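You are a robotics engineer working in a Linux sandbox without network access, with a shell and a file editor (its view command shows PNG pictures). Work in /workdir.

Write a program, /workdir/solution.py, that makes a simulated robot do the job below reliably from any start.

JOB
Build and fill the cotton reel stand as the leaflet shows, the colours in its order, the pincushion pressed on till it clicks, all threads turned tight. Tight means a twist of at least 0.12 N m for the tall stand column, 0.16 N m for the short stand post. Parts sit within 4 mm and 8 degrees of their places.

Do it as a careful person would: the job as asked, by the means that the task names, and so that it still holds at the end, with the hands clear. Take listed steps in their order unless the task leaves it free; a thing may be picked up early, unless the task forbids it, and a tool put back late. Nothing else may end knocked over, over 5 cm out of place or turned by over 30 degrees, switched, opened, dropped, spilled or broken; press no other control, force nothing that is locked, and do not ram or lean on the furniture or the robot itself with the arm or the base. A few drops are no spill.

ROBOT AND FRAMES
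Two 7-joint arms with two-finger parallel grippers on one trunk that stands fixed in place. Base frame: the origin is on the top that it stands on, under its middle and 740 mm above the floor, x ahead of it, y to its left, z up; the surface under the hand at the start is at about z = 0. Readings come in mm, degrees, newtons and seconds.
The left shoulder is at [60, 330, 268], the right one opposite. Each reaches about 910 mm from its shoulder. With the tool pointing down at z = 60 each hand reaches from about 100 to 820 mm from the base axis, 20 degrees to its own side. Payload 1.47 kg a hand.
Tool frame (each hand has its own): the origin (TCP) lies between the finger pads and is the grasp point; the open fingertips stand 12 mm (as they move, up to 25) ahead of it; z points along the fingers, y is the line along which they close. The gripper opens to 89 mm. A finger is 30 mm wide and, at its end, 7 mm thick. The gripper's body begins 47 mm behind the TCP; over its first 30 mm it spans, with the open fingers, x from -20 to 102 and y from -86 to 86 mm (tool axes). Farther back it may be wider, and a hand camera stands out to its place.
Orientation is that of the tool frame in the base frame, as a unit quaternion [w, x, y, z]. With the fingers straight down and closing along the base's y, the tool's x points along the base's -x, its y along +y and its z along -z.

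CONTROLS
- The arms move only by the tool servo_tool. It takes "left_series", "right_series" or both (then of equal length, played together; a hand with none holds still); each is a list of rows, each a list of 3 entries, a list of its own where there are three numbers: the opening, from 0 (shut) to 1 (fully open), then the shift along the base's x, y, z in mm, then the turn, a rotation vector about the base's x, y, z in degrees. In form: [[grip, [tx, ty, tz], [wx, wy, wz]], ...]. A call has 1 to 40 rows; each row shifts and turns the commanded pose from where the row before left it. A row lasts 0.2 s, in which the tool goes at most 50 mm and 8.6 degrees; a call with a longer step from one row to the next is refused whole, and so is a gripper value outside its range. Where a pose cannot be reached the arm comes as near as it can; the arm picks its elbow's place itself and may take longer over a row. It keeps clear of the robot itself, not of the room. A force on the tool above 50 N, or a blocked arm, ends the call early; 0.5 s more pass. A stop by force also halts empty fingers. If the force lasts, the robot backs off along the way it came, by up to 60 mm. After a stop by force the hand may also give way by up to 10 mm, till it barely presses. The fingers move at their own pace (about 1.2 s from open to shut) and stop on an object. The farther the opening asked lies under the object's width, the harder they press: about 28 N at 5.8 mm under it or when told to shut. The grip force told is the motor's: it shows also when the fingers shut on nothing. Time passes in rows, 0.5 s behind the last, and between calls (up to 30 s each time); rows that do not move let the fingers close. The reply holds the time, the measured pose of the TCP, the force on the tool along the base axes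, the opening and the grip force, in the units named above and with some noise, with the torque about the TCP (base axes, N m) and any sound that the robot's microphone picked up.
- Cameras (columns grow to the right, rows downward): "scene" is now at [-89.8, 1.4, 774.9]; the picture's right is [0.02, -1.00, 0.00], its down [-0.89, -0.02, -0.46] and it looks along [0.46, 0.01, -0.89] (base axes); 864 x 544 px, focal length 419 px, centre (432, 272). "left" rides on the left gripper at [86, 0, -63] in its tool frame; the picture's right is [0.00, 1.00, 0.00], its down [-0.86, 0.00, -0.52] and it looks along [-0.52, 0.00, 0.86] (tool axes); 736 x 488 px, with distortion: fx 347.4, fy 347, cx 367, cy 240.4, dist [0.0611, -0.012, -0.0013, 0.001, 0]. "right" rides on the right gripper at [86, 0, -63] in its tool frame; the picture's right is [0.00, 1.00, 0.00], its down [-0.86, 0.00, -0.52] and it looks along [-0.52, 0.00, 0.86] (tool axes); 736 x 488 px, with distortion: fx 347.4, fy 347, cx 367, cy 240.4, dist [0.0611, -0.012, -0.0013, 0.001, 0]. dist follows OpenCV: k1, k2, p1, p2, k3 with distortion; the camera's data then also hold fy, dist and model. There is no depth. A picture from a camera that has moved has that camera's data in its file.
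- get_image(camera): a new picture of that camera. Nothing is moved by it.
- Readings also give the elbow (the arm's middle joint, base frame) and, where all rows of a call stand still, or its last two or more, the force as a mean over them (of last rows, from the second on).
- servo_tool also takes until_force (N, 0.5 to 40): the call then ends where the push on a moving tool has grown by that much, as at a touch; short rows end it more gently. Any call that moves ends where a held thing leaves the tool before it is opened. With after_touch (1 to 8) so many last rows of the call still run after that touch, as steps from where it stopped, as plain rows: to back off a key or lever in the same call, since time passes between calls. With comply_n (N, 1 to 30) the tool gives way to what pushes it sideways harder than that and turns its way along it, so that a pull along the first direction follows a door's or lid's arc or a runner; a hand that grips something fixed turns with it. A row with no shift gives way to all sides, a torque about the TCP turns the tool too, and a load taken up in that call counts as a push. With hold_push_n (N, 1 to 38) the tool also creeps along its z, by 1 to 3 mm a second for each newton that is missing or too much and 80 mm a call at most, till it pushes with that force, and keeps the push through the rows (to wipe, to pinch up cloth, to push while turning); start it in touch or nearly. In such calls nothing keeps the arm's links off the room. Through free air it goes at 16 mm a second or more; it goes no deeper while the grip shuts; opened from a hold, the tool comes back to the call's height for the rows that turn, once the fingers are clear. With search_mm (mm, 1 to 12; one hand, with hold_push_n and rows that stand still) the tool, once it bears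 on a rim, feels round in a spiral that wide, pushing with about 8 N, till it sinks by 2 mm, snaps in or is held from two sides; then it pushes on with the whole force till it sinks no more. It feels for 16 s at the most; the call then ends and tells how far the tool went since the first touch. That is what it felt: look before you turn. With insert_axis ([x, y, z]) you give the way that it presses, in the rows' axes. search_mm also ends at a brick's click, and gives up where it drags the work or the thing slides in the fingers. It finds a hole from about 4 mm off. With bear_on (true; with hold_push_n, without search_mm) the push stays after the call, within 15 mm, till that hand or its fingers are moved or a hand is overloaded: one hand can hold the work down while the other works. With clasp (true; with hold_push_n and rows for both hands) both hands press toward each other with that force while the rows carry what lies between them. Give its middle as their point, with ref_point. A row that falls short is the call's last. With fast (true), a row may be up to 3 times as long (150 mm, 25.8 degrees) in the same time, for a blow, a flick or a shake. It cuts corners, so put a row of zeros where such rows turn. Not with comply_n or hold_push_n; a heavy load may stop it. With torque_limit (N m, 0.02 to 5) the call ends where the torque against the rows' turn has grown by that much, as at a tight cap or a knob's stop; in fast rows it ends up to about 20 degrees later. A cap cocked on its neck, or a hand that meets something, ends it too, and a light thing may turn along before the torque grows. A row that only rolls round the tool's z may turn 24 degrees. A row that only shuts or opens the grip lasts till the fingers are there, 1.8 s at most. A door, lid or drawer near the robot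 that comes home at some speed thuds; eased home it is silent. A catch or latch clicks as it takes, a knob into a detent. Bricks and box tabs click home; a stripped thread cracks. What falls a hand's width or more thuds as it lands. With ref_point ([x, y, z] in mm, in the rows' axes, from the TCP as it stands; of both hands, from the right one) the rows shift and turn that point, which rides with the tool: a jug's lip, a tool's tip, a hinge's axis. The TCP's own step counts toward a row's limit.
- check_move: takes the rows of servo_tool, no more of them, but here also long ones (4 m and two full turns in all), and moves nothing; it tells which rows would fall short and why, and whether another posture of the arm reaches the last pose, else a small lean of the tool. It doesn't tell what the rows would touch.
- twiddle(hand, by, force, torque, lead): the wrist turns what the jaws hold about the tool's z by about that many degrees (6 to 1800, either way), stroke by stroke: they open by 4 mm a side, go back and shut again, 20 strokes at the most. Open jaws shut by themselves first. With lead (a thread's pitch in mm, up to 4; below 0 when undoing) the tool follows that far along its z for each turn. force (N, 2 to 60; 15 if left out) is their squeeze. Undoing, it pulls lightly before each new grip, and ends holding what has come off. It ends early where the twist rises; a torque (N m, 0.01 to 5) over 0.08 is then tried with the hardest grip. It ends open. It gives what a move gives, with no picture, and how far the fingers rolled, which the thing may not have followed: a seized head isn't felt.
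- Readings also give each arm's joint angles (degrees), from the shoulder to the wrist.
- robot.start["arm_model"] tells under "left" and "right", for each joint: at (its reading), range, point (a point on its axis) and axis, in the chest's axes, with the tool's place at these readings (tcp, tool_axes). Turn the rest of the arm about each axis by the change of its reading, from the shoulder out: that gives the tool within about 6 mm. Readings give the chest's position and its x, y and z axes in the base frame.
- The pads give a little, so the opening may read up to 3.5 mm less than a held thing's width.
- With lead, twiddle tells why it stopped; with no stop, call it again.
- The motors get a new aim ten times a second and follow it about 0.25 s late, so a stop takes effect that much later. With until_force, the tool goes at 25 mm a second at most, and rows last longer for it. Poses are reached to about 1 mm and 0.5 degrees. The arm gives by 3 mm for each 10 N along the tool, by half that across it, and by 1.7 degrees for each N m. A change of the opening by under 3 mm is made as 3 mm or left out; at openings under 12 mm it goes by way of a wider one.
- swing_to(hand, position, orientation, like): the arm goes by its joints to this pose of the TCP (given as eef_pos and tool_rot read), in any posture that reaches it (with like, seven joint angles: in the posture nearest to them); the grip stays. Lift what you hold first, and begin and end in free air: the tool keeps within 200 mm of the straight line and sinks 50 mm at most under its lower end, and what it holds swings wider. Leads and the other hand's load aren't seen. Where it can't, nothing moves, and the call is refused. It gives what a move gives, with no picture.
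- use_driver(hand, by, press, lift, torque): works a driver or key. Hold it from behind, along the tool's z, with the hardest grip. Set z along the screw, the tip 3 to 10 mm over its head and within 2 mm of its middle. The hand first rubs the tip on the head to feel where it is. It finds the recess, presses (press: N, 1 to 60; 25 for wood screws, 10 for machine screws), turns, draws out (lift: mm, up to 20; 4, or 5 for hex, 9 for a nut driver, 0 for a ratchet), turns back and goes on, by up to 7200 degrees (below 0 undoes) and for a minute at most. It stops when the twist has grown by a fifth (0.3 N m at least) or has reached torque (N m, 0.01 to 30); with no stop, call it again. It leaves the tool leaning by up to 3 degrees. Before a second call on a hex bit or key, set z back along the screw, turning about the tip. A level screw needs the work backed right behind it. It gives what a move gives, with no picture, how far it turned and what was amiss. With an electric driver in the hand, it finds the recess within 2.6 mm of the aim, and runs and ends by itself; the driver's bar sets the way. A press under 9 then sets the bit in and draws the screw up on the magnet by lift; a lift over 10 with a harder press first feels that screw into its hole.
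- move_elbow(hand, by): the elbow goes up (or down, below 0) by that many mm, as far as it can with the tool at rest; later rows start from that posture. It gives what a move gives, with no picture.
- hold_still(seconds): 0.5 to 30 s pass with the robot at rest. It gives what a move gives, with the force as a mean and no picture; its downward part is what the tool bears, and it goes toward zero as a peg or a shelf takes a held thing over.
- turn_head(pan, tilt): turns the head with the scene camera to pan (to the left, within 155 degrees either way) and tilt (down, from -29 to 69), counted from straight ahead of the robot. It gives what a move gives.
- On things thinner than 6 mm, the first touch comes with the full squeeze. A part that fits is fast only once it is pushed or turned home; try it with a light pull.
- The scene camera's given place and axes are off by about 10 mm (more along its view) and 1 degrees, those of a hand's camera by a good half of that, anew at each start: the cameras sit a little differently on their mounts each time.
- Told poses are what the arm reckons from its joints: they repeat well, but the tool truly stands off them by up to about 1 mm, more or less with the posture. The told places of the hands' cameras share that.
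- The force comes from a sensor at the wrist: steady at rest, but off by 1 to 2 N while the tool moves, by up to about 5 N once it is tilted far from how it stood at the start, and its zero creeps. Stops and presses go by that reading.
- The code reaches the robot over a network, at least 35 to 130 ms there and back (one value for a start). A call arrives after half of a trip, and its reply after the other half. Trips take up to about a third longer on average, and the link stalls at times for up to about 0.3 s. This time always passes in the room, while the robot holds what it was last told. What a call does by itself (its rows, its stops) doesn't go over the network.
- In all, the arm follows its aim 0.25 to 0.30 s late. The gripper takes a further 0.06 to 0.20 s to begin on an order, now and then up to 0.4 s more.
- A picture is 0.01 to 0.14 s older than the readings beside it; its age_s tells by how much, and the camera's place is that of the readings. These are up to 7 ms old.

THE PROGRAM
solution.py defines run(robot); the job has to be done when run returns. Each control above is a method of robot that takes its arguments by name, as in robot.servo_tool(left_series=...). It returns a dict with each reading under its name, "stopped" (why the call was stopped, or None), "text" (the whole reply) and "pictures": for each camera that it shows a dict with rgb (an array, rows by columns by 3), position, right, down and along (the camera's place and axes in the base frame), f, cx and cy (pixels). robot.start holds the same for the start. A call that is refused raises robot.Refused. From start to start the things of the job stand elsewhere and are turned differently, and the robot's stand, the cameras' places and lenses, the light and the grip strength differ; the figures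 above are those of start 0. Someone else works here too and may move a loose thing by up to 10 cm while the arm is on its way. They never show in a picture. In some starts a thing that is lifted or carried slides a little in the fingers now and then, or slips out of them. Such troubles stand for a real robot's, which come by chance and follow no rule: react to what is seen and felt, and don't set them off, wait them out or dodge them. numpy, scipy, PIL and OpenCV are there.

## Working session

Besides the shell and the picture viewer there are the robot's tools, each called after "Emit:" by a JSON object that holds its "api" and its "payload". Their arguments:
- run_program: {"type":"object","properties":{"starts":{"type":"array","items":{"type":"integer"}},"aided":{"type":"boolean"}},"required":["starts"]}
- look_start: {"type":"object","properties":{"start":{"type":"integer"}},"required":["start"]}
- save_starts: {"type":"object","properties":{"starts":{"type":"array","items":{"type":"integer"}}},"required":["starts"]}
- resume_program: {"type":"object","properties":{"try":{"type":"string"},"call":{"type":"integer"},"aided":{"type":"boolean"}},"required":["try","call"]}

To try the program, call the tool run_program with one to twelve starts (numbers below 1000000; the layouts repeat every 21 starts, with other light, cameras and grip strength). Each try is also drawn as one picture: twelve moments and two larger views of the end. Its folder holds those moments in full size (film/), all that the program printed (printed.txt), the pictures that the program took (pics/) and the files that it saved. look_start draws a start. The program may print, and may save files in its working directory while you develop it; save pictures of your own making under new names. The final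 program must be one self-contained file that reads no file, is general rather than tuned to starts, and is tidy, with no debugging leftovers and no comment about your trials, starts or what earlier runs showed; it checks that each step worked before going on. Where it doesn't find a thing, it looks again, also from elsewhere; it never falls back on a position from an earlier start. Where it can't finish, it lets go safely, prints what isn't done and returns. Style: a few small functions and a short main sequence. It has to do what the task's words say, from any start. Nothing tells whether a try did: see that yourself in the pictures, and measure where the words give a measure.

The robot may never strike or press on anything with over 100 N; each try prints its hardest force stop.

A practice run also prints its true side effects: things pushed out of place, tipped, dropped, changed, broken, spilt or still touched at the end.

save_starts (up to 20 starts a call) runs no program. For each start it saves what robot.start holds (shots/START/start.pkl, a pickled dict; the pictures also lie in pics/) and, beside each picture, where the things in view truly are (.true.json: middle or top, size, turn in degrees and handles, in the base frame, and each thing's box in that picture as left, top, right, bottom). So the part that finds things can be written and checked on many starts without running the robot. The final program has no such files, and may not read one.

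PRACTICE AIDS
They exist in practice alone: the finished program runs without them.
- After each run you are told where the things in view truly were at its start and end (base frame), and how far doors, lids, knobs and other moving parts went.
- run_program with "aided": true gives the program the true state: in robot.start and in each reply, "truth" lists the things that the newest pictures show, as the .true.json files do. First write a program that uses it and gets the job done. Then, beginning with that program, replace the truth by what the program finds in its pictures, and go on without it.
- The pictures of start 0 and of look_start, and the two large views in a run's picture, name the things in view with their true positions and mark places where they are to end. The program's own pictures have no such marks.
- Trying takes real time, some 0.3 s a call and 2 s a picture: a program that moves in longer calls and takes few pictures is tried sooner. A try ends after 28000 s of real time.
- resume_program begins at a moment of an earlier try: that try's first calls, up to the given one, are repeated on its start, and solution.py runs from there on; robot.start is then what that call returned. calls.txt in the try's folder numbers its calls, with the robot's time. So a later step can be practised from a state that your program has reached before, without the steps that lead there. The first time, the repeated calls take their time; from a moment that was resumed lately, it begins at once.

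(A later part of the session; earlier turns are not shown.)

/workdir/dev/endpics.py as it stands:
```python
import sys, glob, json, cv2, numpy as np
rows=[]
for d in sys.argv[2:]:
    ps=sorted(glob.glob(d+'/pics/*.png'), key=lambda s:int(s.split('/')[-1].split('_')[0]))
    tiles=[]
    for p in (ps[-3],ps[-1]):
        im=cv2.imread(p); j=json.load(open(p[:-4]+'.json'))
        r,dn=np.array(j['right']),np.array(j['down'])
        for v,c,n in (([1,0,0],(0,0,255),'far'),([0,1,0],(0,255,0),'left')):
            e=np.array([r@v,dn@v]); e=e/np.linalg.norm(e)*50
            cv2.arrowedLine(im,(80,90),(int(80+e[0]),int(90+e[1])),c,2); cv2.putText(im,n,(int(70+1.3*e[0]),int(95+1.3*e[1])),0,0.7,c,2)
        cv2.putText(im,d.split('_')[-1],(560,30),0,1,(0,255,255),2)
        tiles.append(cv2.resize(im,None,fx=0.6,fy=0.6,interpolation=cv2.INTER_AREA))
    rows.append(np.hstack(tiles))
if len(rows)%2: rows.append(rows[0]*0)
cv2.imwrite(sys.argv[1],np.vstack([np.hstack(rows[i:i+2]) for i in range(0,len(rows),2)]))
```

```bash
cd /workdir && sed -n 640,1250p solution.py | cut -c1-125 | head -330
```

```text
            lost, self.load = self.load, None
            self.set_free(lost)
            raise Slip(f"the {lost.name} slipped out of the fingers")
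        return reply["stopped"]

    def set_free(self, part):
        """The fingers may have caught a slipping part by its thin end. If so, stands it down and lets go of it."""
        self.grip(0)
        if self.width > 2:
            if self.p[2] > TRAVEL_HEIGHT - 30:
                self.get_over(*self.source[1:])
            self.line(self.p * [1, 1, 0] + 40 * Z, step=3, until_force=3)
            self.release(part.width)

    def row(self, shift=STILL, spin=STILL):
        return [self.opening / FULL_OPENING, shift.tolist(), spin.tolist()]

    def play(self, rows, **options):
        return self.read(self.robot.servo_tool(**{self.hand + "_series": rows}, **options))

    def grip(self, opening):
        self.opening = opening
        self.play([self.row()])

    def release(self, width):
        self.load = None
        self.grip(width + 9)

    def line(self, p, R=None, step=45, **options):
        """Goes straight to this pose. With until_force, returns whether it touched something on the way."""
        spin = STILL if R is None else turn_between(self.R, R)
        count = int(max(np.linalg.norm(p - self.p) / step, np.linalg.norm(spin) / 8)) + 1
        row = self.row((p - self.p) / count, spin / count)
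        for done in range(0, count, 40):
            stopped = self.play([row] * min(40, count - done), **options)
            if stopped and not options:
                raise Trouble(f"the {self.hand} arm was {stopped}")
            if stopped:
                return True
        return False

    def bring(self, place, spin=np.eye(3), **options):
        """Shifts the load to this place, and turns it."""
        return self.line(place + spin @ (self.p - self.load.p), spin @ self.R, **options)

    def posture(self, p, R):
        """For this pose: the wrist's distance and bearing from the shoulder, and the roll of the hand."""
        wrist = p - WRIST * R[:, 2] - self.shoulder
        return np.linalg.norm(wrist), bearing(wrist), wrap(bearing(R[:, 1]) + 90 - bearing(wrist))

    def outward(self, azimuth, radius, z):
        return self.shoulder * [1, 1, 0] + radius * heading(azimuth) + z * Z

    def swing(self, p, R):
        _, azimuth, roll = self.posture(p, R)
        like = [20 - self.side * azimuth, -15, -20, 120, 0, 75, self.side * roll]    # the elbow a little outward
        quaternion = np.roll(Rotation.from_matrix(R).as_quat(), 1)
        stopped = self.read(self.robot.swing_to(hand=self.hand, position=p.tolist(), orientation=quaternion.tolist(),
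                                                like=np.array(like).tolist()))
        if stopped:
            raise Trouble(f"the {self.hand} arm was {stopped}")

    def rise(self):
        if self.p[2] < TRAVEL_HEIGHT - 30:
            self.line(self.p + (TRAVEL_HEIGHT - self.p[2]) * Z, upright(self.R))

    def travel(self, p, R):
        """Goes high over everything to this pose; on a long way round, the arm is drawn in. False if it can't."""
        self.rise()
        start, end = self.posture(self.p, self.R)[1], self.posture(p, R)[1]
        try:
            for azimuth in np.linspace(start, end, int(abs(end - start) / 80) + 2)[1:-1]:
                self.swing(self.outward(azimuth, 400, TRAVEL_HEIGHT), turn((azimuth - end) * Z) @ R)
            self.swing(p, R)
        except self.robot.Refused:
            return False
        return True

    def get_over(self, p, R):
        """Goes to where the tool can sink straight to this pose. False if it can't."""
        if not self.travel(p + (TRAVEL_HEIGHT - p[2]) * Z, upright(R)):
            return False
        rows = [self.row((p - self.p) / 8, turn_between(self.R, R) / 8)] * 8
        return "every row is in reach" in self.robot.check_move(**{self.hand + "_series": rows})["text"]

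    def park(self):
        if self.side * self.posture(self.p, self.R)[1] < 100:
            azimuth = 115 * self.side
            if not self.travel(self.outward(azimuth, 450, 330), tool(azimuth)):
                self.line(self.outward(self.posture(self.p, self.R)[1], 330, TRAVEL_HEIGHT))
                self.travel(self.outward(azimuth, 450, 330), tool(azimuth))

    def look(self):
        self.read(self.robot.hold_still(seconds=0.5))
        return View(self, self.robot.get_image(camera=self.hand)["pictures"][self.hand])


# ---------------------------------------------------------------- choosing how to hold a part


class Grip(NamedTuple):
    cost: float
    arm: Arm
    part: Thing    # either end of a lying reel or pin may be taken as its top
    facing: float
    pitch: float


def ways_to_grip(part, direct):
    """Each is the part, a pitch of the hand, its possible facings and a cost. With a direct grip it can be fitted.

    At a facing of 0 or 180 the fingers close across a lying part, at 90 on its ends."""
    if not part.lying:
        rate = 0.2 if part.shape in REELS else 0.6
        return [(part, pitch, range(0, 360, part.shape.period or 15), abs(pitch) * rate) for pitch in (0, 15, 30, -15)]
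    ends = [part, part.reversed()] if part.shape in (PIN, *REELS) else [part]
    ways = [(end, pitch, [180], 18 + pitch / 5) for end in ends for pitch in (-60, -45, -30)]
    facings = [0, 180, 90] if len(ends) > 1 else [0, 180]
    return ways if direct else ways + [(end, pitch, facings, 25) for end in ends for pitch in (0, -20, -40, -60)]


def breadth(part, R):
    """The part's width between the fingers of a tool that is turned like this."""
    return part.shape.height if abs(part.R[:, 2] @ R[:, 1]) > 0.7 else part.width


def grip_pose(part, facing, pitch):
    """The tool's pose for this grip. At any pitch the fingertips stay as far from a standing part's underside.

    A lying part is taken with the lower corners of the fingertips, which then feel for what it lies on."""
    frame, lean = part.R @ turn(-90 * part.lying * Y), np.radians(pitch)
    R = frame @ tool(facing, pitch)
    if not part.lying:
        height = part.grasp - PAD + 13 * (np.cos(lean) - 1) + 16 * abs(np.sin(lean))
        return part.world(height * Z) - PAD * R[:, 2], R
    along, aside = (part.grasp - 13, 0) if facing != 90 else (part.shape.height / 2, -0.35 * np.cos(lean) ** 4)
    corner = part.p + frame @ [along, aside * part.width, 2.5 - 0.4 * part.width]
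    return corner - R @ [-16, 0, fingertip(breadth(part, R))], R


def resting_poses(part, spot, yaw):
    """The part on the table at this spot: standing, then lying in various directions."""
    for R in [attitude(yaw)] + [attitude(way, part.shape.flat) for way in range(0, 360, 60)]:
        rest = part.at(spot - part.shape.height / 2 * R[:, 2], R)
        yield rest.at(rest.p - rest.bottom * Z)


def placing_poses(part, goal, p, R):
    """The poses in which a tool that holds the part from p, R has it at the goal."""
    for yaw in range(0, 360, part.shape.period or 15):
        carried = goal.R @ turn(yaw * Z) @ part.R.T
        yield goal.p + carried @ (p - part.p), carried @ R


def righting(part, goal):
    """The least turn that stands the part as it is to stand at the goal."""
    yaw = wrap(bearing(goal.R[:, 0]) - bearing(part.R[:, 0]), part.shape.period) if part.shape.period else 0
    return turn(yaw * Z) @ turn(np.degrees(np.cross(part.R[:, 2], Z)))


def hulls(things):
    return np.vstack([thing.world(thing.shape.hull) for thing in things])


def clearance(p, R, opening, things):
    boxes = np.array(hand_boxes(opening)).reshape(-1, 1, 3, 2)
    points = (hulls(things) - p) @ R
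    points[:, 1] = np.abs(points[:, 1])
    points = points[apart(points, STILL) < 135]
    return np.linalg.norm(np.maximum(boxes[..., 0] - points, points - boxes[..., 1]).clip(0), axis=2).min(initial=50)


def awkwardness(arm, p, R, part, slack, others, far):
    """0 for an easy pose at the part; infinite if it is out of reach or the hand would hit something.

    Beyond x = far stands the leaflet, leaning back. Only for a part that has strayed there does the hand follow."""
    for pose in (p + (TRAVEL_HEIGHT - p[2]) * Z, upright(R)), (p, R):
        reach, azimuth, roll = arm.posture(*pose)
        if not 175 < reach < 695 or abs(roll) > 160 or abs(azimuth) > 150:
            return np.inf
    opening, strayed = breadth(part, R) + slack, max(0, hulls([part])[:, 0].max() - far)
    corners = p + hand_corners(opening).reshape(-1, 3) @ R.T
    beyond = corners[:, 0] - far - 0.4 * corners[:, 2]
    room = min(clearance(p, R, opening, others), strayed - beyond.max())
    wrist = p - WRIST * R[:, 2]
    if wrist[2] < 210:
        room = min(room, np.linalg.norm(hulls(others) - wrist, axis=1).min() - 110)
    if min(room, corners[:, 2].min() + 1, clearance(p, R, opening, [part])) < 0.9:
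        return np.inf
    crowding = max(0, 240 - apart(np.array([p, wrist]), arm.shoulder * [1, -1, 1]).min())
    hidden = 1 - unhidden(part.world(part.shape.spots), p + R @ CAMERA, others).mean()
    folding, stretching = max(0, 240 - reach), max(0, reach - 610)
    return (max(0, 14 - room) / 3 + (folding / 11) ** 2 + stretching / 25 + (roll / 110) ** 2 + reach / 600
            + (crowding / 15) ** 2 + 4 * hidden + beyond[corners[:, 2] > 60].max(initial=0) / 2)


# ---------------------------------------------------------------- the job


class Step(NamedTuple):
    part: Thing
    support: Thing
    seat: np.ndarray    # where the part's underside ends, in the support's frame
    depth: float    # how far above that it first meets the support
    proud: float = 0    # how far above it the part rests till it is turned or pressed home
    twist: float = 0    # N m that make its thread tight


def leaflet(foot, pins):
    """The steps of the leaflet. The corners count anticlockwise from the far left one."""
    column = Thing("tall stand column", COLUMN, "walnut", 80, 25.5)
    plate = Thing("upper tier plate", PLATE, "walnut", 35, 26.7)
    post = Thing("short stand post", POST, "walnut", 52, 24.9)
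    cushion = Thing("pincushion", CUSHION, "crimson", 28, 42)
    large = {2: "yellow", 1: "red", 0: "green", 3: "blue"}
    small = {0: "white", 2: "white", 1: "pink", 3: "pink"}
    return [
        Step(column, foot, FOOT_TOP * Z, 12, 4.6, 0.12),
        *[Step(pins[k], foot, HOLE_CIRCLE * CORNERS[k] + 6 * Z, 14) for k in range(4)],
        *[Step(Thing(f"large {paint} reel", LARGE_REEL, paint, 44, 31.6), pins[k], 14 * Z, 50)
          for k, paint in large.items()],
        Step(plate, column, 85 * Z, 37),
        Step(post, column, 111.5 * Z, 10.5, 4.8, 0.16),
        *[Step(Thing(f"small {paint} reel {k // 2 + 1}", SMALL_REEL, paint, 34, 22.9), plate,
               PLATE_CIRCLE * CORNERS[k] + 8 * Z, 34) for k, paint in small.items()],
        Step(cushion, post, 52 * Z, 9, 1.2),
    ]


def around(place, within):
    return place[:2] - within, place[:2] + within


class Job:
    def __init__(self, robot):
        self.arms = [Arm(robot, "left"), Arm(robot, "right")]
        self.arm = self.arms[0]    # the one at work
        pins = [Thing(f"brass pin {k + 1}", PIN, "brass", 63, 6.7, slot) for k, slot in enumerate(SLOTS)]
        self.foot, self.block = Thing("foot", FOOT, "iron"), Thing("pin block", BLOCK, "beech", riders=pins)
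        self.fixtures = [self.foot, Thing("head pole", HEAD_POLE, "iron"),
                         *[Thing("arm base " + arm.hand, ARM_BASE, "white", p=arm.shoulder * [1, 1, 0])
                           for arm in self.arms]]
        self.steps = leaflet(self.foot, pins[:])
        self.found, self.far, self.tried = [], 475, Counter()

    def others(self, *things):
        """All things whose places are known, but for these and their riders."""
        bases = self.fixtures + self.found + [arm.load for arm in self.arms if arm.load]
        return [thing for base in bases if base not in things for thing in (base, *base.riders) if thing not in things]

    def accept(self, thing, pose):
        thing.move(pose.p, pose.R)
        if thing not in self.others():
            self.found.append(thing)

    def forget(self, thing):
        for group in (self.found, self.block.riders, self.foot.riders):
            if thing in group:
                group.remove(thing)

    def use(self, arm):
        self.arm = arm
        for other in self.arms:
            if other is not arm:
                other.park()
        return arm

    # ------------------------------------------------------------ finding

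    def look_round(self, turned=0, radius=410):
        views = []
        for arm, azimuths in zip(self.arms, ((-60, -12, 35), (35, -12, -60))):
            self.use(arm)
            for azimuth in (np.array(azimuths) + turned) * arm.side:
                if arm.travel(arm.outward(azimuth, radius, 330), tool(azimuth, -15)):
                    views.append(arm.look())
        return views

    def look_closely(self, arm, place):
        """Views of the place from all round."""
        self.use(arm)
        place = np.minimum(place, [self.far - 100, np.inf, 0])
        azimuth = bearing(place - arm.shoulder)
        p = arm.outward(azimuth, np.clip(apart(place, arm.shoulder), 240, 530), 60 if self.foot.riders else 0)
        if arm.travel(p * [1, 1, 0] + TRAVEL_HEIGHT * Z, tool(azimuth - 110)):
            for roll, z, pitch in ((-110, 280, 0), (-55, 180, 0), (0, 260, -20), (0, 180, 0), (55, 180, 0),
                                   (110, 180, 0), (110, 280, 0)):
                arm.line(p + z * Z, tool(azimuth + roll, pitch))
                yield arm.look()

    def table(self, margin=0):
        return (-40, self.foot.p[1] - 500 - margin), (570 + margin, self.foot.p[1] + 500 + margin)

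    def survey(self):
        """Finds the foot, calibrates both cameras on it and finds the parts."""
        views = self.look_round()
        self.accept(self.foot, detect(self.foot, views, self.others(self.foot), ((60, -450), (480, 450))).thing)
        for arm in self.arms[::-1]:
            views += self.look_closely(arm, self.foot.p)
            foot = calibrate(arm, [view for view in views if view.arm is arm], self.foot)
            if foot is None:
                raise Trouble("the rings of the foot are not to be seen")
            self.foot.move(foot.p, attitude(wrap(bearing(foot.R[:, 0]), 90)))
        parts = [step.part for step in self.steps if step.part.shape is not PIN]
        for thing in sorted([self.block, *parts], key=lambda t: -t.shape.span * t.shape.height):
            match = detect(thing, views, self.others(thing), self.table())
            if match.good:
                self.accept(thing, match.thing)
                self.far = max(self.far, thing.p[0] + thing.shape.radius + 20)

    def search(self, thing):
        """Looks for the thing all over the table, and makes sure of it from close by. Each round reaches farther."""
        self.forget(thing)
        others, close = self.others(thing), []
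        for turned, radius, margin, enough in ((0, 410, 0, 0.2), (20, 300, 50, 0.2), (-15, 500, 100, 0)):
            match = find(thing, self.look_round(turned, radius) + close, others, self.table(margin))
            if match.edge > 0.15:
                place = match.thing.middle
                close = list(self.look_closely(min(self.arms, key=lambda arm: apart(arm.shoulder, place)), place))
                match = find(thing, close, others, around(place, 50)) if close else match
            if match.good and match.worth > enough:
                return self.accept(thing, match.thing)
        raise Trouble(f"the {thing.name} is not to be found")

    def measure(self, thing, view):
        """Measures the thing again. If it has been moved, finds it anew before raising Trouble."""
        others, before = self.others(thing), thing.p
        match = fit_resting(thing, [view], others, 1 if thing in self.block.riders else 5)
        seen = match.likely or (match := detect(thing, [view], others, around(before, 130))).sure
        if seen:
```

```bash
cd /workdir && sed -n 969,1250p solution.py
```

```text
        if seen:
            self.accept(thing, match.thing)
        else:
            self.search(thing)
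        if not seen or apart(thing.p, before) > 8:
            raise Trouble(f"the {thing.name} was not where it had been")

    # ------------------------------------------------------------ carrying

    def goal(self, step):
        lead = 2.5 if step.part.shape is PLATE else 0    # tightening the post takes the plate back by as much
        return step.part.at(step.support.world(step.seat), turn(lead * Z) @ self.foot.R)

    def placings(self, arm, part, goal, p, R):
        """The cost and pose of each way in which the arm, holding the part from p, R, can set it at the goal."""
        others = self.others(part)
        poses = [(awkwardness(arm, *pose, goal, 9, others, self.far), *pose)
                 for pose in placing_poses(part, goal, p, R)]
        return sorted((pose for pose in poses if pose[0] < np.inf), key=lambda pose: pose[0])

    def grips(self, part, goal=None):
        """The grips with which an arm can take the part, and set it at the goal if one is given; the easiest first."""
        grips, others = [], self.others(part)
        for arm, (end, pitch, facings, cost) in product(self.arms, ways_to_grip(part, direct=bool(goal))):
            cost += self.tried[part.name, arm, pitch] ** 2
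            if goal:
                placings = self.placings(arm, end, goal, *grip_pose(end, facings[0], pitch))
                cost += placings[0][0] if placings else np.inf
            picks = [(awkwardness(arm, *grip_pose(end, facing, pitch), end, 14, others, self.far), facing)
                     for facing in facings if cost < np.inf]
            grips += [Grip(cost + pick, arm, end, facing, pitch) for pick, facing in sorted(picks)[:5]]
        return sorted((grip for grip in grips if grip.cost < 100), key=lambda grip: grip.cost)

    def hover(self, part, grip):
        """Brings the hand down to just over the part, measuring it on the way. Returns the pose in which to grip."""
        for height in (95, 35 if part.lying else max(35, part.shape.height - part.grasp + 32)):
            p, R = grip_pose(part, grip.facing, grip.pitch)
            grip.arm.opening = breadth(part, R) + 14
            grip.arm.line(p + height * (Z - 0.5 * part.lying * R[:, 2] * [1, 1, 0]), R)
            view = grip.arm.look()
            if part in self.block.riders:
                self.measure(self.block, view)
            self.measure(part, view)
        self.tried[part.name, grip.arm, grip.pitch] += 1
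        return grip_pose(part, grip.facing, grip.pitch)

    def pick_up(self, part, grips):
        """Takes the part with the first of these grips that is in reach, and returns the arm; None if none is."""
        grip = next((g for g in grips if self.use(g.arm).get_over(*grip_pose(g.part, g.facing, g.pitch))), None)
        if grip is None:
            return None
        self.accept(part, grip.part)
        arm, (p, R) = grip.arm, self.hover(part, grip)
        if arm.line(p + 8 * Z, R, step=5, until_force=5) or not part.lying and arm.line(p, step=4, until_force=5):
            raise Trouble(f"the fingers met something beside the {part.name}")
        if part.lying:
            arm.line(p - 5.5 * Z, step=1.5, until_force=3)
        arm.grip(0)
        if abs(arm.width - breadth(part, R)) > 3:
            arm.release(max(arm.width, breadth(part, R)))
            raise Trouble(f"the fingers missed the {part.name}")
        part.move(part.p + (arm.p - part.middle) @ arm.R[:, 1] * arm.R[:, 1], part.R)
        self.forget(part)
        arm.load, arm.source = part, (part.at(part.p), arm.p + 4 * Z, arm.R)
        arm.line(arm.p + 30 * Z, step=10)
        return arm

    def rests(self, arm, goal):
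        """How the load can be left on the table, with the tool's pose: first handy for the goal, last as it lay."""
        part, rests = arm.load, []
        spots = grid_over(((150, -240), (self.far - 60, 400)))[::12, ::12].reshape(-1, 3)
        room = np.min([other.distance(spots) for other in self.others(part)], 0)
        for spot in spots[np.argsort(0.1 * apart(spots, (goal.p + arm.p) / 2) - room.clip(0, 80))[:10]]:
            for rest in resting_poses(part, spot, bearing(goal.R[:, 0])):
                for cost, p, R in self.placings(arm, part, rest.at(rest.p + 4 * Z), arm.p, arm.R)[:1]:
                    rests.append((cost + min([grip.cost for grip in self.grips(rest, goal)] + [100]), rest, p, R))
        return [rest[1:] for rest in sorted(rests, key=lambda rest: rest[0])] + [arm.source]

    def put_down(self, arm, goal):
        part = arm.load
        for rest, p, R in self.rests(self.use(arm), goal):
            if arm.get_over(p, R):
                arm.line(p + 60 * Z, R)
                arm.line(p + 4 * Z, step=5, until_force=4) or arm.line(p - 12 * Z, step=2, until_force=3)
                arm.release(breadth(part, R))
                self.accept(part, rest)
                return arm.line(arm.p + 30 * Z, step=15)
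        raise Trouble(f"there is no room to put down the {part.name}")

    def unload(self):
        for arm, step in product(self.arms, self.steps):
            if step.part is arm.load:
                self.put_down(arm, self.goal(step))

    def lay_out(self, part):
        """Puts the part in a handier place; if no hand can get at it, one of the loose parts beside it."""
        loose = [step.part for step in self.steps if step.part in self.found and step.part is not part]
        for thing in [part, *sorted(loose, key=lambda thing: thing.distance(part.middle))]:
            if thing.distance(part.middle) < 70 and self.pick_up(thing, self.grips(thing)):
                return self.unload()
        raise Trouble(f"no hand can get at the {part.name}")

    def fetch(self, part, goal):
        """Takes the part so that it can be set at the goal. Where no grip does that, lays things out better first."""
        self.unload()
        holder = self.block if part in self.block.riders else part
        if holder not in self.found:
            self.search(holder)
        for _ in range(4):
            if arm := self.pick_up(part, self.grips(part, goal)):
                return arm
            self.lay_out(part)
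        raise Trouble(f"no grip takes the {part.name} to its place")

    # ------------------------------------------------------------ fitting

    def watch(self, arm):
        """Measures how the part is held and where the stand is, and returns the view."""
        view = arm.look()
        self.accept(arm.load, fit_held(arm.load, view, self.others(arm.load)).thing)
        self.measure(self.foot, view)
        return view

    def aim(self, arm, step):
        """Carries the part over its place, and measures what it is to go on."""
        part, support = step.part, step.support
        for _, p, R in self.placings(self.use(arm), part, self.goal(step), arm.p, arm.R):
            if arm.get_over(p, R):
                break
        else:
            self.put_down(arm, self.goal(step))
            raise Trouble(f"the {part.name} has to be gripped anew")
        arm.line(p + (step.depth + max(42, 2.8 * part.shape.radius)) * Z, R)
        view = self.watch(arm)
        self.tried[part.name] += 1
        if support.shape is PIN:
            support.move(support.p, self.foot.R)
        if support is not self.foot:
            match = self.fit_seated(support, [view], warily=self.tried[part.name] % 2)
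            if match.edge > 0.27:
                self.accept(support, match.thing)

    def fit_seated(self, part, views, warily=False):
        """A pin may lean in its hole. A lean along the line of sight is hard to see, so a wary fit leaves it out."""
        if part.shape is not PIN:
            return fit_resting(part, views, self.others(part), 4)
        sight = heading(bearing(part.p - views[0].eye))
        return fit(part, views, self.others(part), [], [4 * sight] if warily else [4 * X, 4 * Y])

    def insert(self, arm, step):
        """Lowers the part on to its seat. Where it lands beside the mouth, feels round for that.

        The pin under a reel would be dragged along, so a reel is lifted and tried a little aside instead."""
        part, force = step.part, 3 if step.part.shape is PIN else 7
        mouth, rest = (step.support.world(step.seat + z * Z) for z in (step.depth, step.proud))
        nudges = [*circle(0, 0.13 * part.shape.radius, 6)] if part.shape in REELS else []
        arm.bring(mouth + 14 * Z, righting(part, self.goal(step)))
        for aside in [STILL, *nudges]:
            if not arm.bring(mouth + aside + 4 * Z, step=4, until_force=7):
                arm.bring(rest + aside - 5 * Z, step=2, until_force=force)
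            self.watch(arm)
            if part.p[2] > rest[2] + 2 and not nudges:
                arm.play([arm.row()] * 2, hold_push_n=force + 1, search_mm=4, insert_axis=[0, 0, -1])
                self.watch(arm)
            if part.p[2] < min((mouth[2] + rest[2]) / 2, rest[2] + 7):
                return
        raise Trouble(f"the {part.name} does not go in")

    def place(self, step):
        """Sets the part on its seat, and lets go of it."""
        arm = next((arm for arm in self.arms if arm.load is step.part), None) or self.fetch(step.part, self.goal(step))
        arm.sounds = ""
        try:
            self.aim(arm, step)
            self.insert(arm, step)
        except Slip:
            if not self.seen_in_place(arm, step, step.proud):
                raise
        arm.release(step.part.width)
        step.part.move(step.support.world(step.seat + step.proud * Z), step.part.R)
        self.foot.riders.append(step.part)

    def recentre(self, arm, part):
        """Sets the open fingers straight round the part that rests on its seat."""
        arm.opening = part.width + 9
        arm.line(part.p + part.grasp * Z, tool(bearing(arm.R[:, 1]) + 90), step=5)

    def take_hold(self, arm, part):
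        arm.grip(0)
        if abs(arm.width - part.width) > 3:
            arm.release(max(arm.width, part.width))
            self.forget(part)
            raise Trouble(f"the {part.name} is not on its seat")

    def screw(self, arm, step):
        part = step.part
        self.recentre(arm, part)
        for _ in range(4):
            if arm.read(arm.robot.twiddle(hand=arm.hand, by=1800, force=20, torque=0.28, lead=1.25)):
                break
        slack, twists = arm.twist, []
        self.take_hold(arm, part)
        while len(twists) < 15 and (len(twists) < 4 or max(twists) < step.twist + 0.05):
            arm.play([arm.row(spin=-2 * Z), arm.row(), arm.row()])
            twists.append(arm.twist - slack)
        arm.release(part.width)
        if max(twists) < step.twist + 0.05:
            raise Trouble(f"the {part.name} does not get tight")

    def press(self, arm, step):
        self.recentre(arm, step.part)
        self.take_hold(arm, step.part)
        for force in (26, 32, 38):
            arm.line(arm.p - 20 * Z, step=2, until_force=force)
            if "snap" in arm.sounds or "click" in arm.sounds:
                return arm.release(step.part.width)
        arm.release(step.part.width)
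        raise Trouble(f"the {step.part.name} does not click")

    def glimpses(self, arm, place):
        """Draws the hand back, and gives views of the place: from there, then from other sides."""
        arm.line(arm.p + 30 * Z, step=15)
        arm.line(arm.p + 55 * Z)
        yield arm.look()
        facing = bearing(arm.R[:, 1]) + 90
        for turned in (90, -90, 180):
            if arm.travel(place * [1, 1, 0] + TRAVEL_HEIGHT * Z, tool(facing + turned)):
                yield arm.look()

    def seen_in_place(self, arm, step, proud=0):
        """Whether the part is seen on its seat: plainly from one side, or else from several."""
        views = []
        for view in self.glimpses(arm, self.goal(step).p):
            views.append(view)
            foot = fit_resting(self.foot, [view], self.others(self.foot), 5)
            if foot.likely:
                self.accept(self.foot, foot.thing)
            goal = self.goal(step)
            match = self.fit_seated(goal.at(goal.p + proud * Z), views)
            if match.good and (match.edge > 0.45 or len(views) > 1):
                step.part.move(match.thing.p, match.thing.R)
                return True
        return False

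    def do(self, step):
        if step.part not in self.foot.riders:
            self.place(step)
        if step.twist:
            self.screw(self.arm, step)
        elif step.proud:
            self.press(self.arm, step)
        self.forget(step.part)
        if not self.seen_in_place(self.arm, step):
            raise Trouble(f"the {step.part.name} is not in its place")
        self.foot.riders.append(step.part)

    def leave(self):
        """Puts down what is still held, and takes both hands clear."""
        self.unload()
        for arm in self.arms:
            arm.park()


def persist(robot, action, *arguments, tries=8):
    """Tries the action till it works, and returns whether it did."""
    for _ in range(tries):
        try:
            action(*arguments)
            return True
        except (Trouble, robot.Refused) as trouble:
            print(trouble)
    return False


def run(robot):
    job = Job(robot)
    left = job.steps[:]
    if persist(robot, job.survey):
        while left and persist(robot, job.do, left[0]):
            left.pop(0)
    persist(robot, job.leave)
    print("not done: " + ", ".join(step.part.name for step in left) if left else "the stand is built")
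```

Emit:
{"api": "run_program", "payload": {"starts": [129,130,131,132,133,134], "aided": false}}

```text
start 129: the program ran to its end; ended at 996 s after 575 calls; force stops 0; side effects: none; picture: runs/070_start129/film.png
truly, at the start (base frame, mm): iron stand foot middle [278.0, -120.0, 16.0], turned -90.0 degrees; brass reel pin middle [357.0, 131.0, 37.0], turned 79.0 degrees; brass reel pin middle [350.0, 97.0, 37.0], turned 79.0 degrees; brass reel pin middle [344.0, 64.0, 37.0], turned 79.0 degrees; brass reel pin middle [338.0, 30.0, 37.0], turned 79.0 degrees; large cotton reel middle [265.0, 12.0, 21.0], turned 71.0 degrees; large cotton reel middle [441.0, 38.0, 21.0], turned -145.0 degrees; large cotton reel middle [262.0, 137.0, 21.0], turned 147.0 degrees; large cotton reel middle [353.0, 232.0, 21.0], turned -45.0 degrees; upper tier plate middle [458.0, -135.0, 21.0], turned -91.0 degrees; small cotton reel middle [125.0, -139.0, 14.0], turned -16.0 degrees; small cotton reel middle [321.0, -297.0, 14.0], turned 1.0 degrees; small cotton reel middle [468.0, -265.0, 14.0], turned 122.0 degrees; small cotton reel middle [368.0, -243.0, 14.0], turned -41.0 degrees; tall stand column middle [275.0, -374.0, 61.0], turned 107.0 degrees; pincushion middle [383.0, -328.0, 18.0], turned -174.0 degrees
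truly, at the end (base frame, mm): iron stand foot middle [278.0, -120.0, 16.0], turned -90.0 degrees; brass reel pin middle [323.0, -165.0, 38.0], turned 0.0 degrees; brass reel pin middle [232.0, -75.0, 38.0], turned 106.0 degrees; brass reel pin middle [323.0, -75.0, 38.0], turned 75.0 degrees; large cotton reel middle [323.0, -165.0, 41.0], turned 117.0 degrees; large cotton reel middle [323.0, -75.0, 41.0], turned 147.0 degrees; large cotton reel middle [232.0, -75.0, 41.0], turned 117.0 degrees; large cotton reel middle [232.0, -166.0, 41.0], turned -135.0 degrees; upper tier plate middle [278.0, -119.0, 126.0], turned -178.0 degrees; tall stand column middle [278.0, -120.0, 81.0], turned 168.0 degrees
the stand is built

start 130: the program ran to its end; ended at 1127 s after 617 calls; force stops 0; side effects: none; picture: runs/070_start130/film.png
truly, at the start (base frame, mm): iron stand foot middle [277.0, -10.0, 16.0], turned -93.0 degrees; brass reel pin middle [364.0, 251.0, 37.0], turned 84.0 degrees; brass reel pin middle [360.0, 217.0, 37.0], turned 84.0 degrees; brass reel pin middle [356.0, 184.0, 37.0], turned 84.0 degrees; brass reel pin middle [352.0, 150.0, 37.0], turned 84.0 degrees; large cotton reel middle [132.0, 207.0, 21.0], turned -59.0 degrees; large cotton reel middle [132.0, 39.0, 21.0], turned 124.0 degrees; large cotton reel middle [444.0, 115.0, 21.0], turned -77.0 degrees; upper tier plate middle [436.0, -2.0, 21.0], turned -178.0 degrees; small cotton reel middle [354.0, -226.0, 14.0], turned -170.0 degrees; small cotton reel middle [149.0, -113.0, 14.0], turned 132.0 degrees; small cotton reel middle [78.0, -185.0, 14.0], turned -119.0 degrees; small cotton reel middle [407.0, -226.0, 14.0], turned -76.0 degrees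; tall stand column middle [375.0, -163.0, 61.0], turned -134.0 degrees; short stand post middle [419.0, -100.0, 31.0], turned -77.0 degrees; pincushion middle [336.0, -293.0, 18.0], turned -57.0 degrees
truly, at the end (base frame, mm): iron stand foot middle [276.0, -10.0, 16.0], turned -93.0 degrees; brass reel pin middle [234.0, 38.0, 38.0], turned 88.0 degrees; brass reel pin middle [229.0, -53.0, 38.0], turned 71.0 degrees; brass reel pin middle [319.0, -58.0, 38.0], turned 60.0 degrees; large cotton reel middle [319.0, -58.0, 41.0], turned 60.0 degrees; large cotton reel middle [234.0, 37.0, 41.0], turned 119.0 degrees; large cotton reel middle [229.0, -54.0, 41.0], turned -126.0 degrees; upper tier plate middle [276.0, -11.0, 126.0], turned 178.0 degrees; small cotton reel middle [254.0, 14.0, 127.0], turned -70.0 degrees; small cotton reel middle [252.0, -34.0, 127.0], turned 73.0 degrees; small cotton reel middle [299.0, -35.0, 127.0], turned 132.0 degrees; small cotton reel middle [300.0, 13.0, 127.0], turned -34.0 degrees; tall stand column middle [276.0, -10.0, 81.0], turned -108.0 degrees; short stand post middle [276.0, -10.0, 162.0], turned -87.0 degrees; pincushion middle [276.0, -10.0, 202.0], turned -19.0 degrees
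the stand is built

start 131: the program ran to its end; ended at 976 s after 576 calls; force stops 0; side effects: none; picture: runs/070_start131/film.png
truly, at the start (base frame, mm): iron stand foot middle [303.0, -129.0, 16.0], turned -99.0 degrees; brass reel pin middle [370.0, 78.0, 37.0], turned 67.0 degrees; brass reel pin middle [356.0, 46.0, 37.0], turned 67.0 degrees; brass reel pin middle [343.0, 15.0, 37.0], turned 67.0 degrees; large cotton reel middle [272.0, 155.0, 21.0], turned 37.0 degrees; large cotton reel middle [307.0, 221.0, 21.0], turned -141.0 degrees; large cotton reel middle [262.0, 11.0, 21.0], turned 177.0 degrees; upper tier plate middle [441.0, -318.0, 21.0], turned 175.0 degrees; small cotton reel middle [75.0, -102.0, 14.0], turned -68.0 degrees; small cotton reel middle [54.0, -201.0, 14.0], turned 158.0 degrees; small cotton reel middle [266.0, -296.0, 14.0], turned 51.0 degrees; small cotton reel middle [444.0, -399.0, 14.0], turned 133.0 degrees; tall stand column middle [293.0, -424.0, 61.0], turned 95.0 degrees; short stand post middle [136.0, -163.0, 31.0], turned -112.0 degrees; pincushion middle [271.0, -357.0, 18.0], turned -39.0 degrees; reel stand leaflet middle [643.0, -122.0, 133.0], turned -90.0 degrees
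truly, at the end (base frame, mm): iron stand foot middle [303.0, -129.0, 16.0], turned -99.0 degrees; brass reel pin middle [340.0, -181.0, 38.0], turned -9.0 degrees; brass reel pin middle [251.0, -167.0, 38.0], turned 67.0 degrees; brass reel pin middle [355.0, -92.0, 38.0], turned 66.0 degrees; large cotton reel middle [341.0, -181.0, 41.0], turned -1.0 degrees; large cotton reel middle [356.0, -92.0, 41.0], turned 136.0 degrees; large cotton reel middle [265.0, -79.0, 41.0], turned 153.0 degrees; large cotton reel middle [252.0, -167.0, 41.0], turned 21.0 degrees; upper tier plate middle [303.0, -129.0, 126.0], turned 173.0 degrees; small cotton reel middle [283.0, -102.0, 127.0], turned -2.0 degrees; small cotton reel middle [277.0, -150.0, 127.0], turned -83.0 degrees; small cotton reel middle [324.0, -154.0, 127.0], turned 57.0 degrees; tall stand column middle [303.0, -129.0, 81.0], turned 141.0 degrees; short stand post middle [303.0, -129.0, 162.0], turned -156.0 degrees; pincushion middle [303.0, -129.0, 202.0], turned -1.0 degrees
the stand is built

start 132: the program ran to its end; ended at 1113 s after 615 calls; force stops 0; side effects: none; picture: runs/070_start132/film.png
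truly, at the start (base frame, mm): iron stand foot middle [261.0, -18.0, 16.0], turned -90.0 degrees; brass reel pin middle [305.0, 254.0, 37.0], turned 76.0 degrees; brass reel pin middle [297.0, 221.0, 37.0], turned 76.0 degrees; brass reel pin middle [289.0, 188.0, 37.0], turned 76.0 degrees; brass reel pin middle [280.0, 155.0, 37.0], turned 76.0 degrees; large cotton reel middle [427.0, 55.0, 21.0], turned -13.0 degrees; large cotton reel middle [469.0, 200.0, 21.0], turned -31.0 degrees; large cotton reel middle [157.0, 216.0, 21.0], turned -2.0 degrees; upper tier plate middle [430.0, -33.0, 21.0], turned 80.0 degrees; small cotton reel middle [476.0, -231.0, 14.0], turned -170.0 degrees; small cotton reel middle [355.0, -169.0, 14.0], turned 150.0 degrees; short stand post middle [319.0, -239.0, 31.0], turned -76.0 degrees; pincushion middle [432.0, -172.0, 18.0], turned -156.0 degrees; pin block middle [293.0, 205.0, 11.0], turned -104.0 degrees; reel stand leaflet middle [630.0, -105.0, 133.0], turned -95.0 degrees
truly, at the end (base frame, mm): iron stand foot middle [261.0, -18.0, 16.0], turned -90.0 degrees; brass reel pin middle [307.0, -64.0, 38.0], turned 16.0 degrees; brass reel pin middle [216.0, -64.0, 38.0], turned 89.0 degrees; brass reel pin middle [215.0, 27.0, 38.0], turned 91.0 degrees; large cotton reel middle [308.0, -64.0, 41.0], turned -14.0 degrees; large cotton reel middle [306.0, 27.0, 41.0], turned -73.0 degrees; large cotton reel middle [216.0, 27.0, 41.0], turned 31.0 degrees; large cotton reel middle [215.0, -65.0, 41.0], turned -31.0 degrees; upper tier plate middle [261.0, -18.0, 126.0], turned 92.0 degrees; small cotton reel middle [284.0, 7.0, 127.0], turned 85.0 degrees; small cotton reel middle [237.0, 5.0, 127.0], turned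 5.0 degrees; small cotton reel middle [239.0, -43.0, 127.0], turned 90.0 degrees; tall stand column middle [261.0, -18.0, 81.0], turned 33.0 degrees; short stand post middle [261.0, -18.0, 162.0], turned -66.0 degrees; pincushion middle [261.0, -18.0, 202.0], turned -140.0 degrees
the stand is built

start 133: the program ran to its end; ended at 1042 s after 584 calls; force stops 0; side effects: none; picture: runs/070_start133/film.png
truly, at the start (base frame, mm): iron stand foot middle [241.0, 34.0, 16.0], turned -91.0 degrees; brass reel pin middle [326.0, 287.0, 37.0], turned 81.0 degrees; brass reel pin middle [321.0, 253.0, 37.0], turned 81.0 degrees; brass reel pin middle [316.0, 220.0, 37.0], turned 81.0 degrees; brass reel pin middle [311.0, 186.0, 37.0], turned 81.0 degrees; large cotton reel middle [127.0, 192.0, 21.0], turned -175.0 degrees; large cotton reel middle [403.0, 254.0, 21.0], turned 91.0 degrees; large cotton reel middle [52.0, 230.0, 21.0], turned -70.0 degrees; large cotton reel middle [211.0, 267.0, 21.0], turned 174.0 degrees; upper tier plate middle [410.0, -3.0, 21.0], turned -80.0 degrees; small cotton reel middle [361.0, -231.0, 14.0], turned 95.0 degrees; small cotton reel middle [443.0, -151.0, 14.0], turned 156.0 degrees; small cotton reel middle [363.0, -345.0, 14.0], turned 111.0 degrees; small cotton reel middle [378.0, -113.0, 14.0], turned -44.0 degrees; tall stand column middle [120.0, -143.0, 61.0], turned -112.0 degrees; short stand post middle [93.0, 7.0, 31.0], turned 84.0 degrees
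truly, at the end (base frame, mm): iron stand foot middle [241.0, 34.0, 16.0], turned -91.0 degrees; brass reel pin middle [285.0, -12.0, 38.0], turned 27.0 degrees; brass reel pin middle [195.0, -11.0, 38.0], turned 59.0 degrees; brass reel pin middle [196.0, 80.0, 38.0], turned 90.0 degrees; large cotton reel middle [286.0, -12.0, 41.0], turned -146.0 degrees; large cotton reel middle [287.0, 78.0, 41.0], turned 29.0 degrees; large cotton reel middle [197.0, 79.0, 41.0], turned 65.0 degrees; large cotton reel middle [195.0, -11.0, 41.0], turned 114.0 degrees; upper tier plate middle [241.0, 33.0, 126.0], turned -90.0 degrees; small cotton reel middle [216.0, 56.0, 127.0], turned -160.0 degrees; small cotton reel middle [264.0, 58.0, 127.0], turned 49.0 degrees; small cotton reel middle [264.0, 10.0, 127.0], turned 80.0 degrees; small cotton reel middle [218.0, 10.0, 127.0], turned -105.0 degrees; tall stand column middle [241.0, 34.0, 81.0], turned -113.0 degrees; short stand post middle [241.0, 34.0, 162.0], turned 32.0 degrees; pincushion middle [241.0, 34.0, 202.0], turned 17.0 degrees
the stand is built

start 134: the program ran to its end; ended at 1066 s after 594 calls; force stops 0; side effects: none; picture: runs/070_start134/film.png
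truly, at the start (base frame, mm): iron stand foot middle [306.0, -26.0, 16.0], turned -107.0 degrees; brass reel pin middle [407.0, 257.0, 37.0], turned 99.0 degrees; brass reel pin middle [412.0, 224.0, 37.0], turned 99.0 degrees; brass reel pin middle [418.0, 190.0, 37.0], turned 99.0 degrees; brass reel pin middle [423.0, 157.0, 37.0], turned 99.0 degrees; large cotton reel middle [311.0, 276.0, 21.0], turned -125.0 degrees; upper tier plate middle [437.0, -217.0, 21.0], turned 61.0 degrees; small cotton reel middle [314.0, 143.0, 14.0], turned 50.0 degrees; small cotton reel middle [277.0, -206.0, 14.0], turned 9.0 degrees; small cotton reel middle [182.0, -187.0, 14.0], turned -83.0 degrees; tall stand column middle [461.0, 41.0, 61.0], turned 6.0 degrees; short stand post middle [510.0, -62.0, 31.0], turned -70.0 degrees; pincushion middle [274.0, -269.0, 18.0], turned 126.0 degrees; pin block middle [415.0, 207.0, 11.0], turned -81.0 degrees; reel stand leaflet middle [642.0, -88.0, 133.0], turned -90.0 degrees
truly, at the end (base frame, mm): iron stand foot middle [306.0, -26.0, 16.0], turned -107.0 degrees; brass reel pin middle [276.0, 31.0, 38.0], turned 134.0 degrees; brass reel pin middle [250.0, -56.0, 38.0], turned 179.0 degrees; brass reel pin middle [336.0, -82.0, 38.0], turned 88.0 degrees; large cotton reel middle [336.0, -81.0, 41.0], turned 44.0 degrees; large cotton reel middle [363.0, 5.0, 41.0], turned 129.0 degrees; large cotton reel middle [276.0, 30.0, 41.0], turned -17.0 degrees; large cotton reel middle [250.0, -55.0, 41.0], turned 12.0 degrees; upper tier plate middle [307.0, -25.0, 126.0], turned 75.0 degrees; small cotton reel middle [290.0, 4.0, 127.0], turned 91.0 degrees; small cotton reel middle [336.0, -8.0, 127.0], turned -8.0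 degrees; small cotton reel middle [324.0, -53.0, 127.0], turned -161.0 degrees; small cotton reel middle [278.0, -42.0, 127.0], turned -4.0 degrees; tall stand column middle [306.0, -26.0, 81.0], turned -26.0 degrees; short stand post middle [306.0, -26.0, 162.0], turned 162.0 degrees; pincushion middle [306.0, -26.0, 202.0], turned 154.0 degrees
the stand is built
```

```bash
cd /workdir && python3 dev/endpics.py tmp/e.png runs/070_start1* && for d in runs/070_start1*; do echo $d; cat $d/printed.txt; done
```

```text
runs/070_start129
the stand is built
runs/070_start130
the stand is built
runs/070_start131
the stand is built
runs/070_start132
the stand is built
runs/070_start133
the stand is built
runs/070_start134
the stand is built
```

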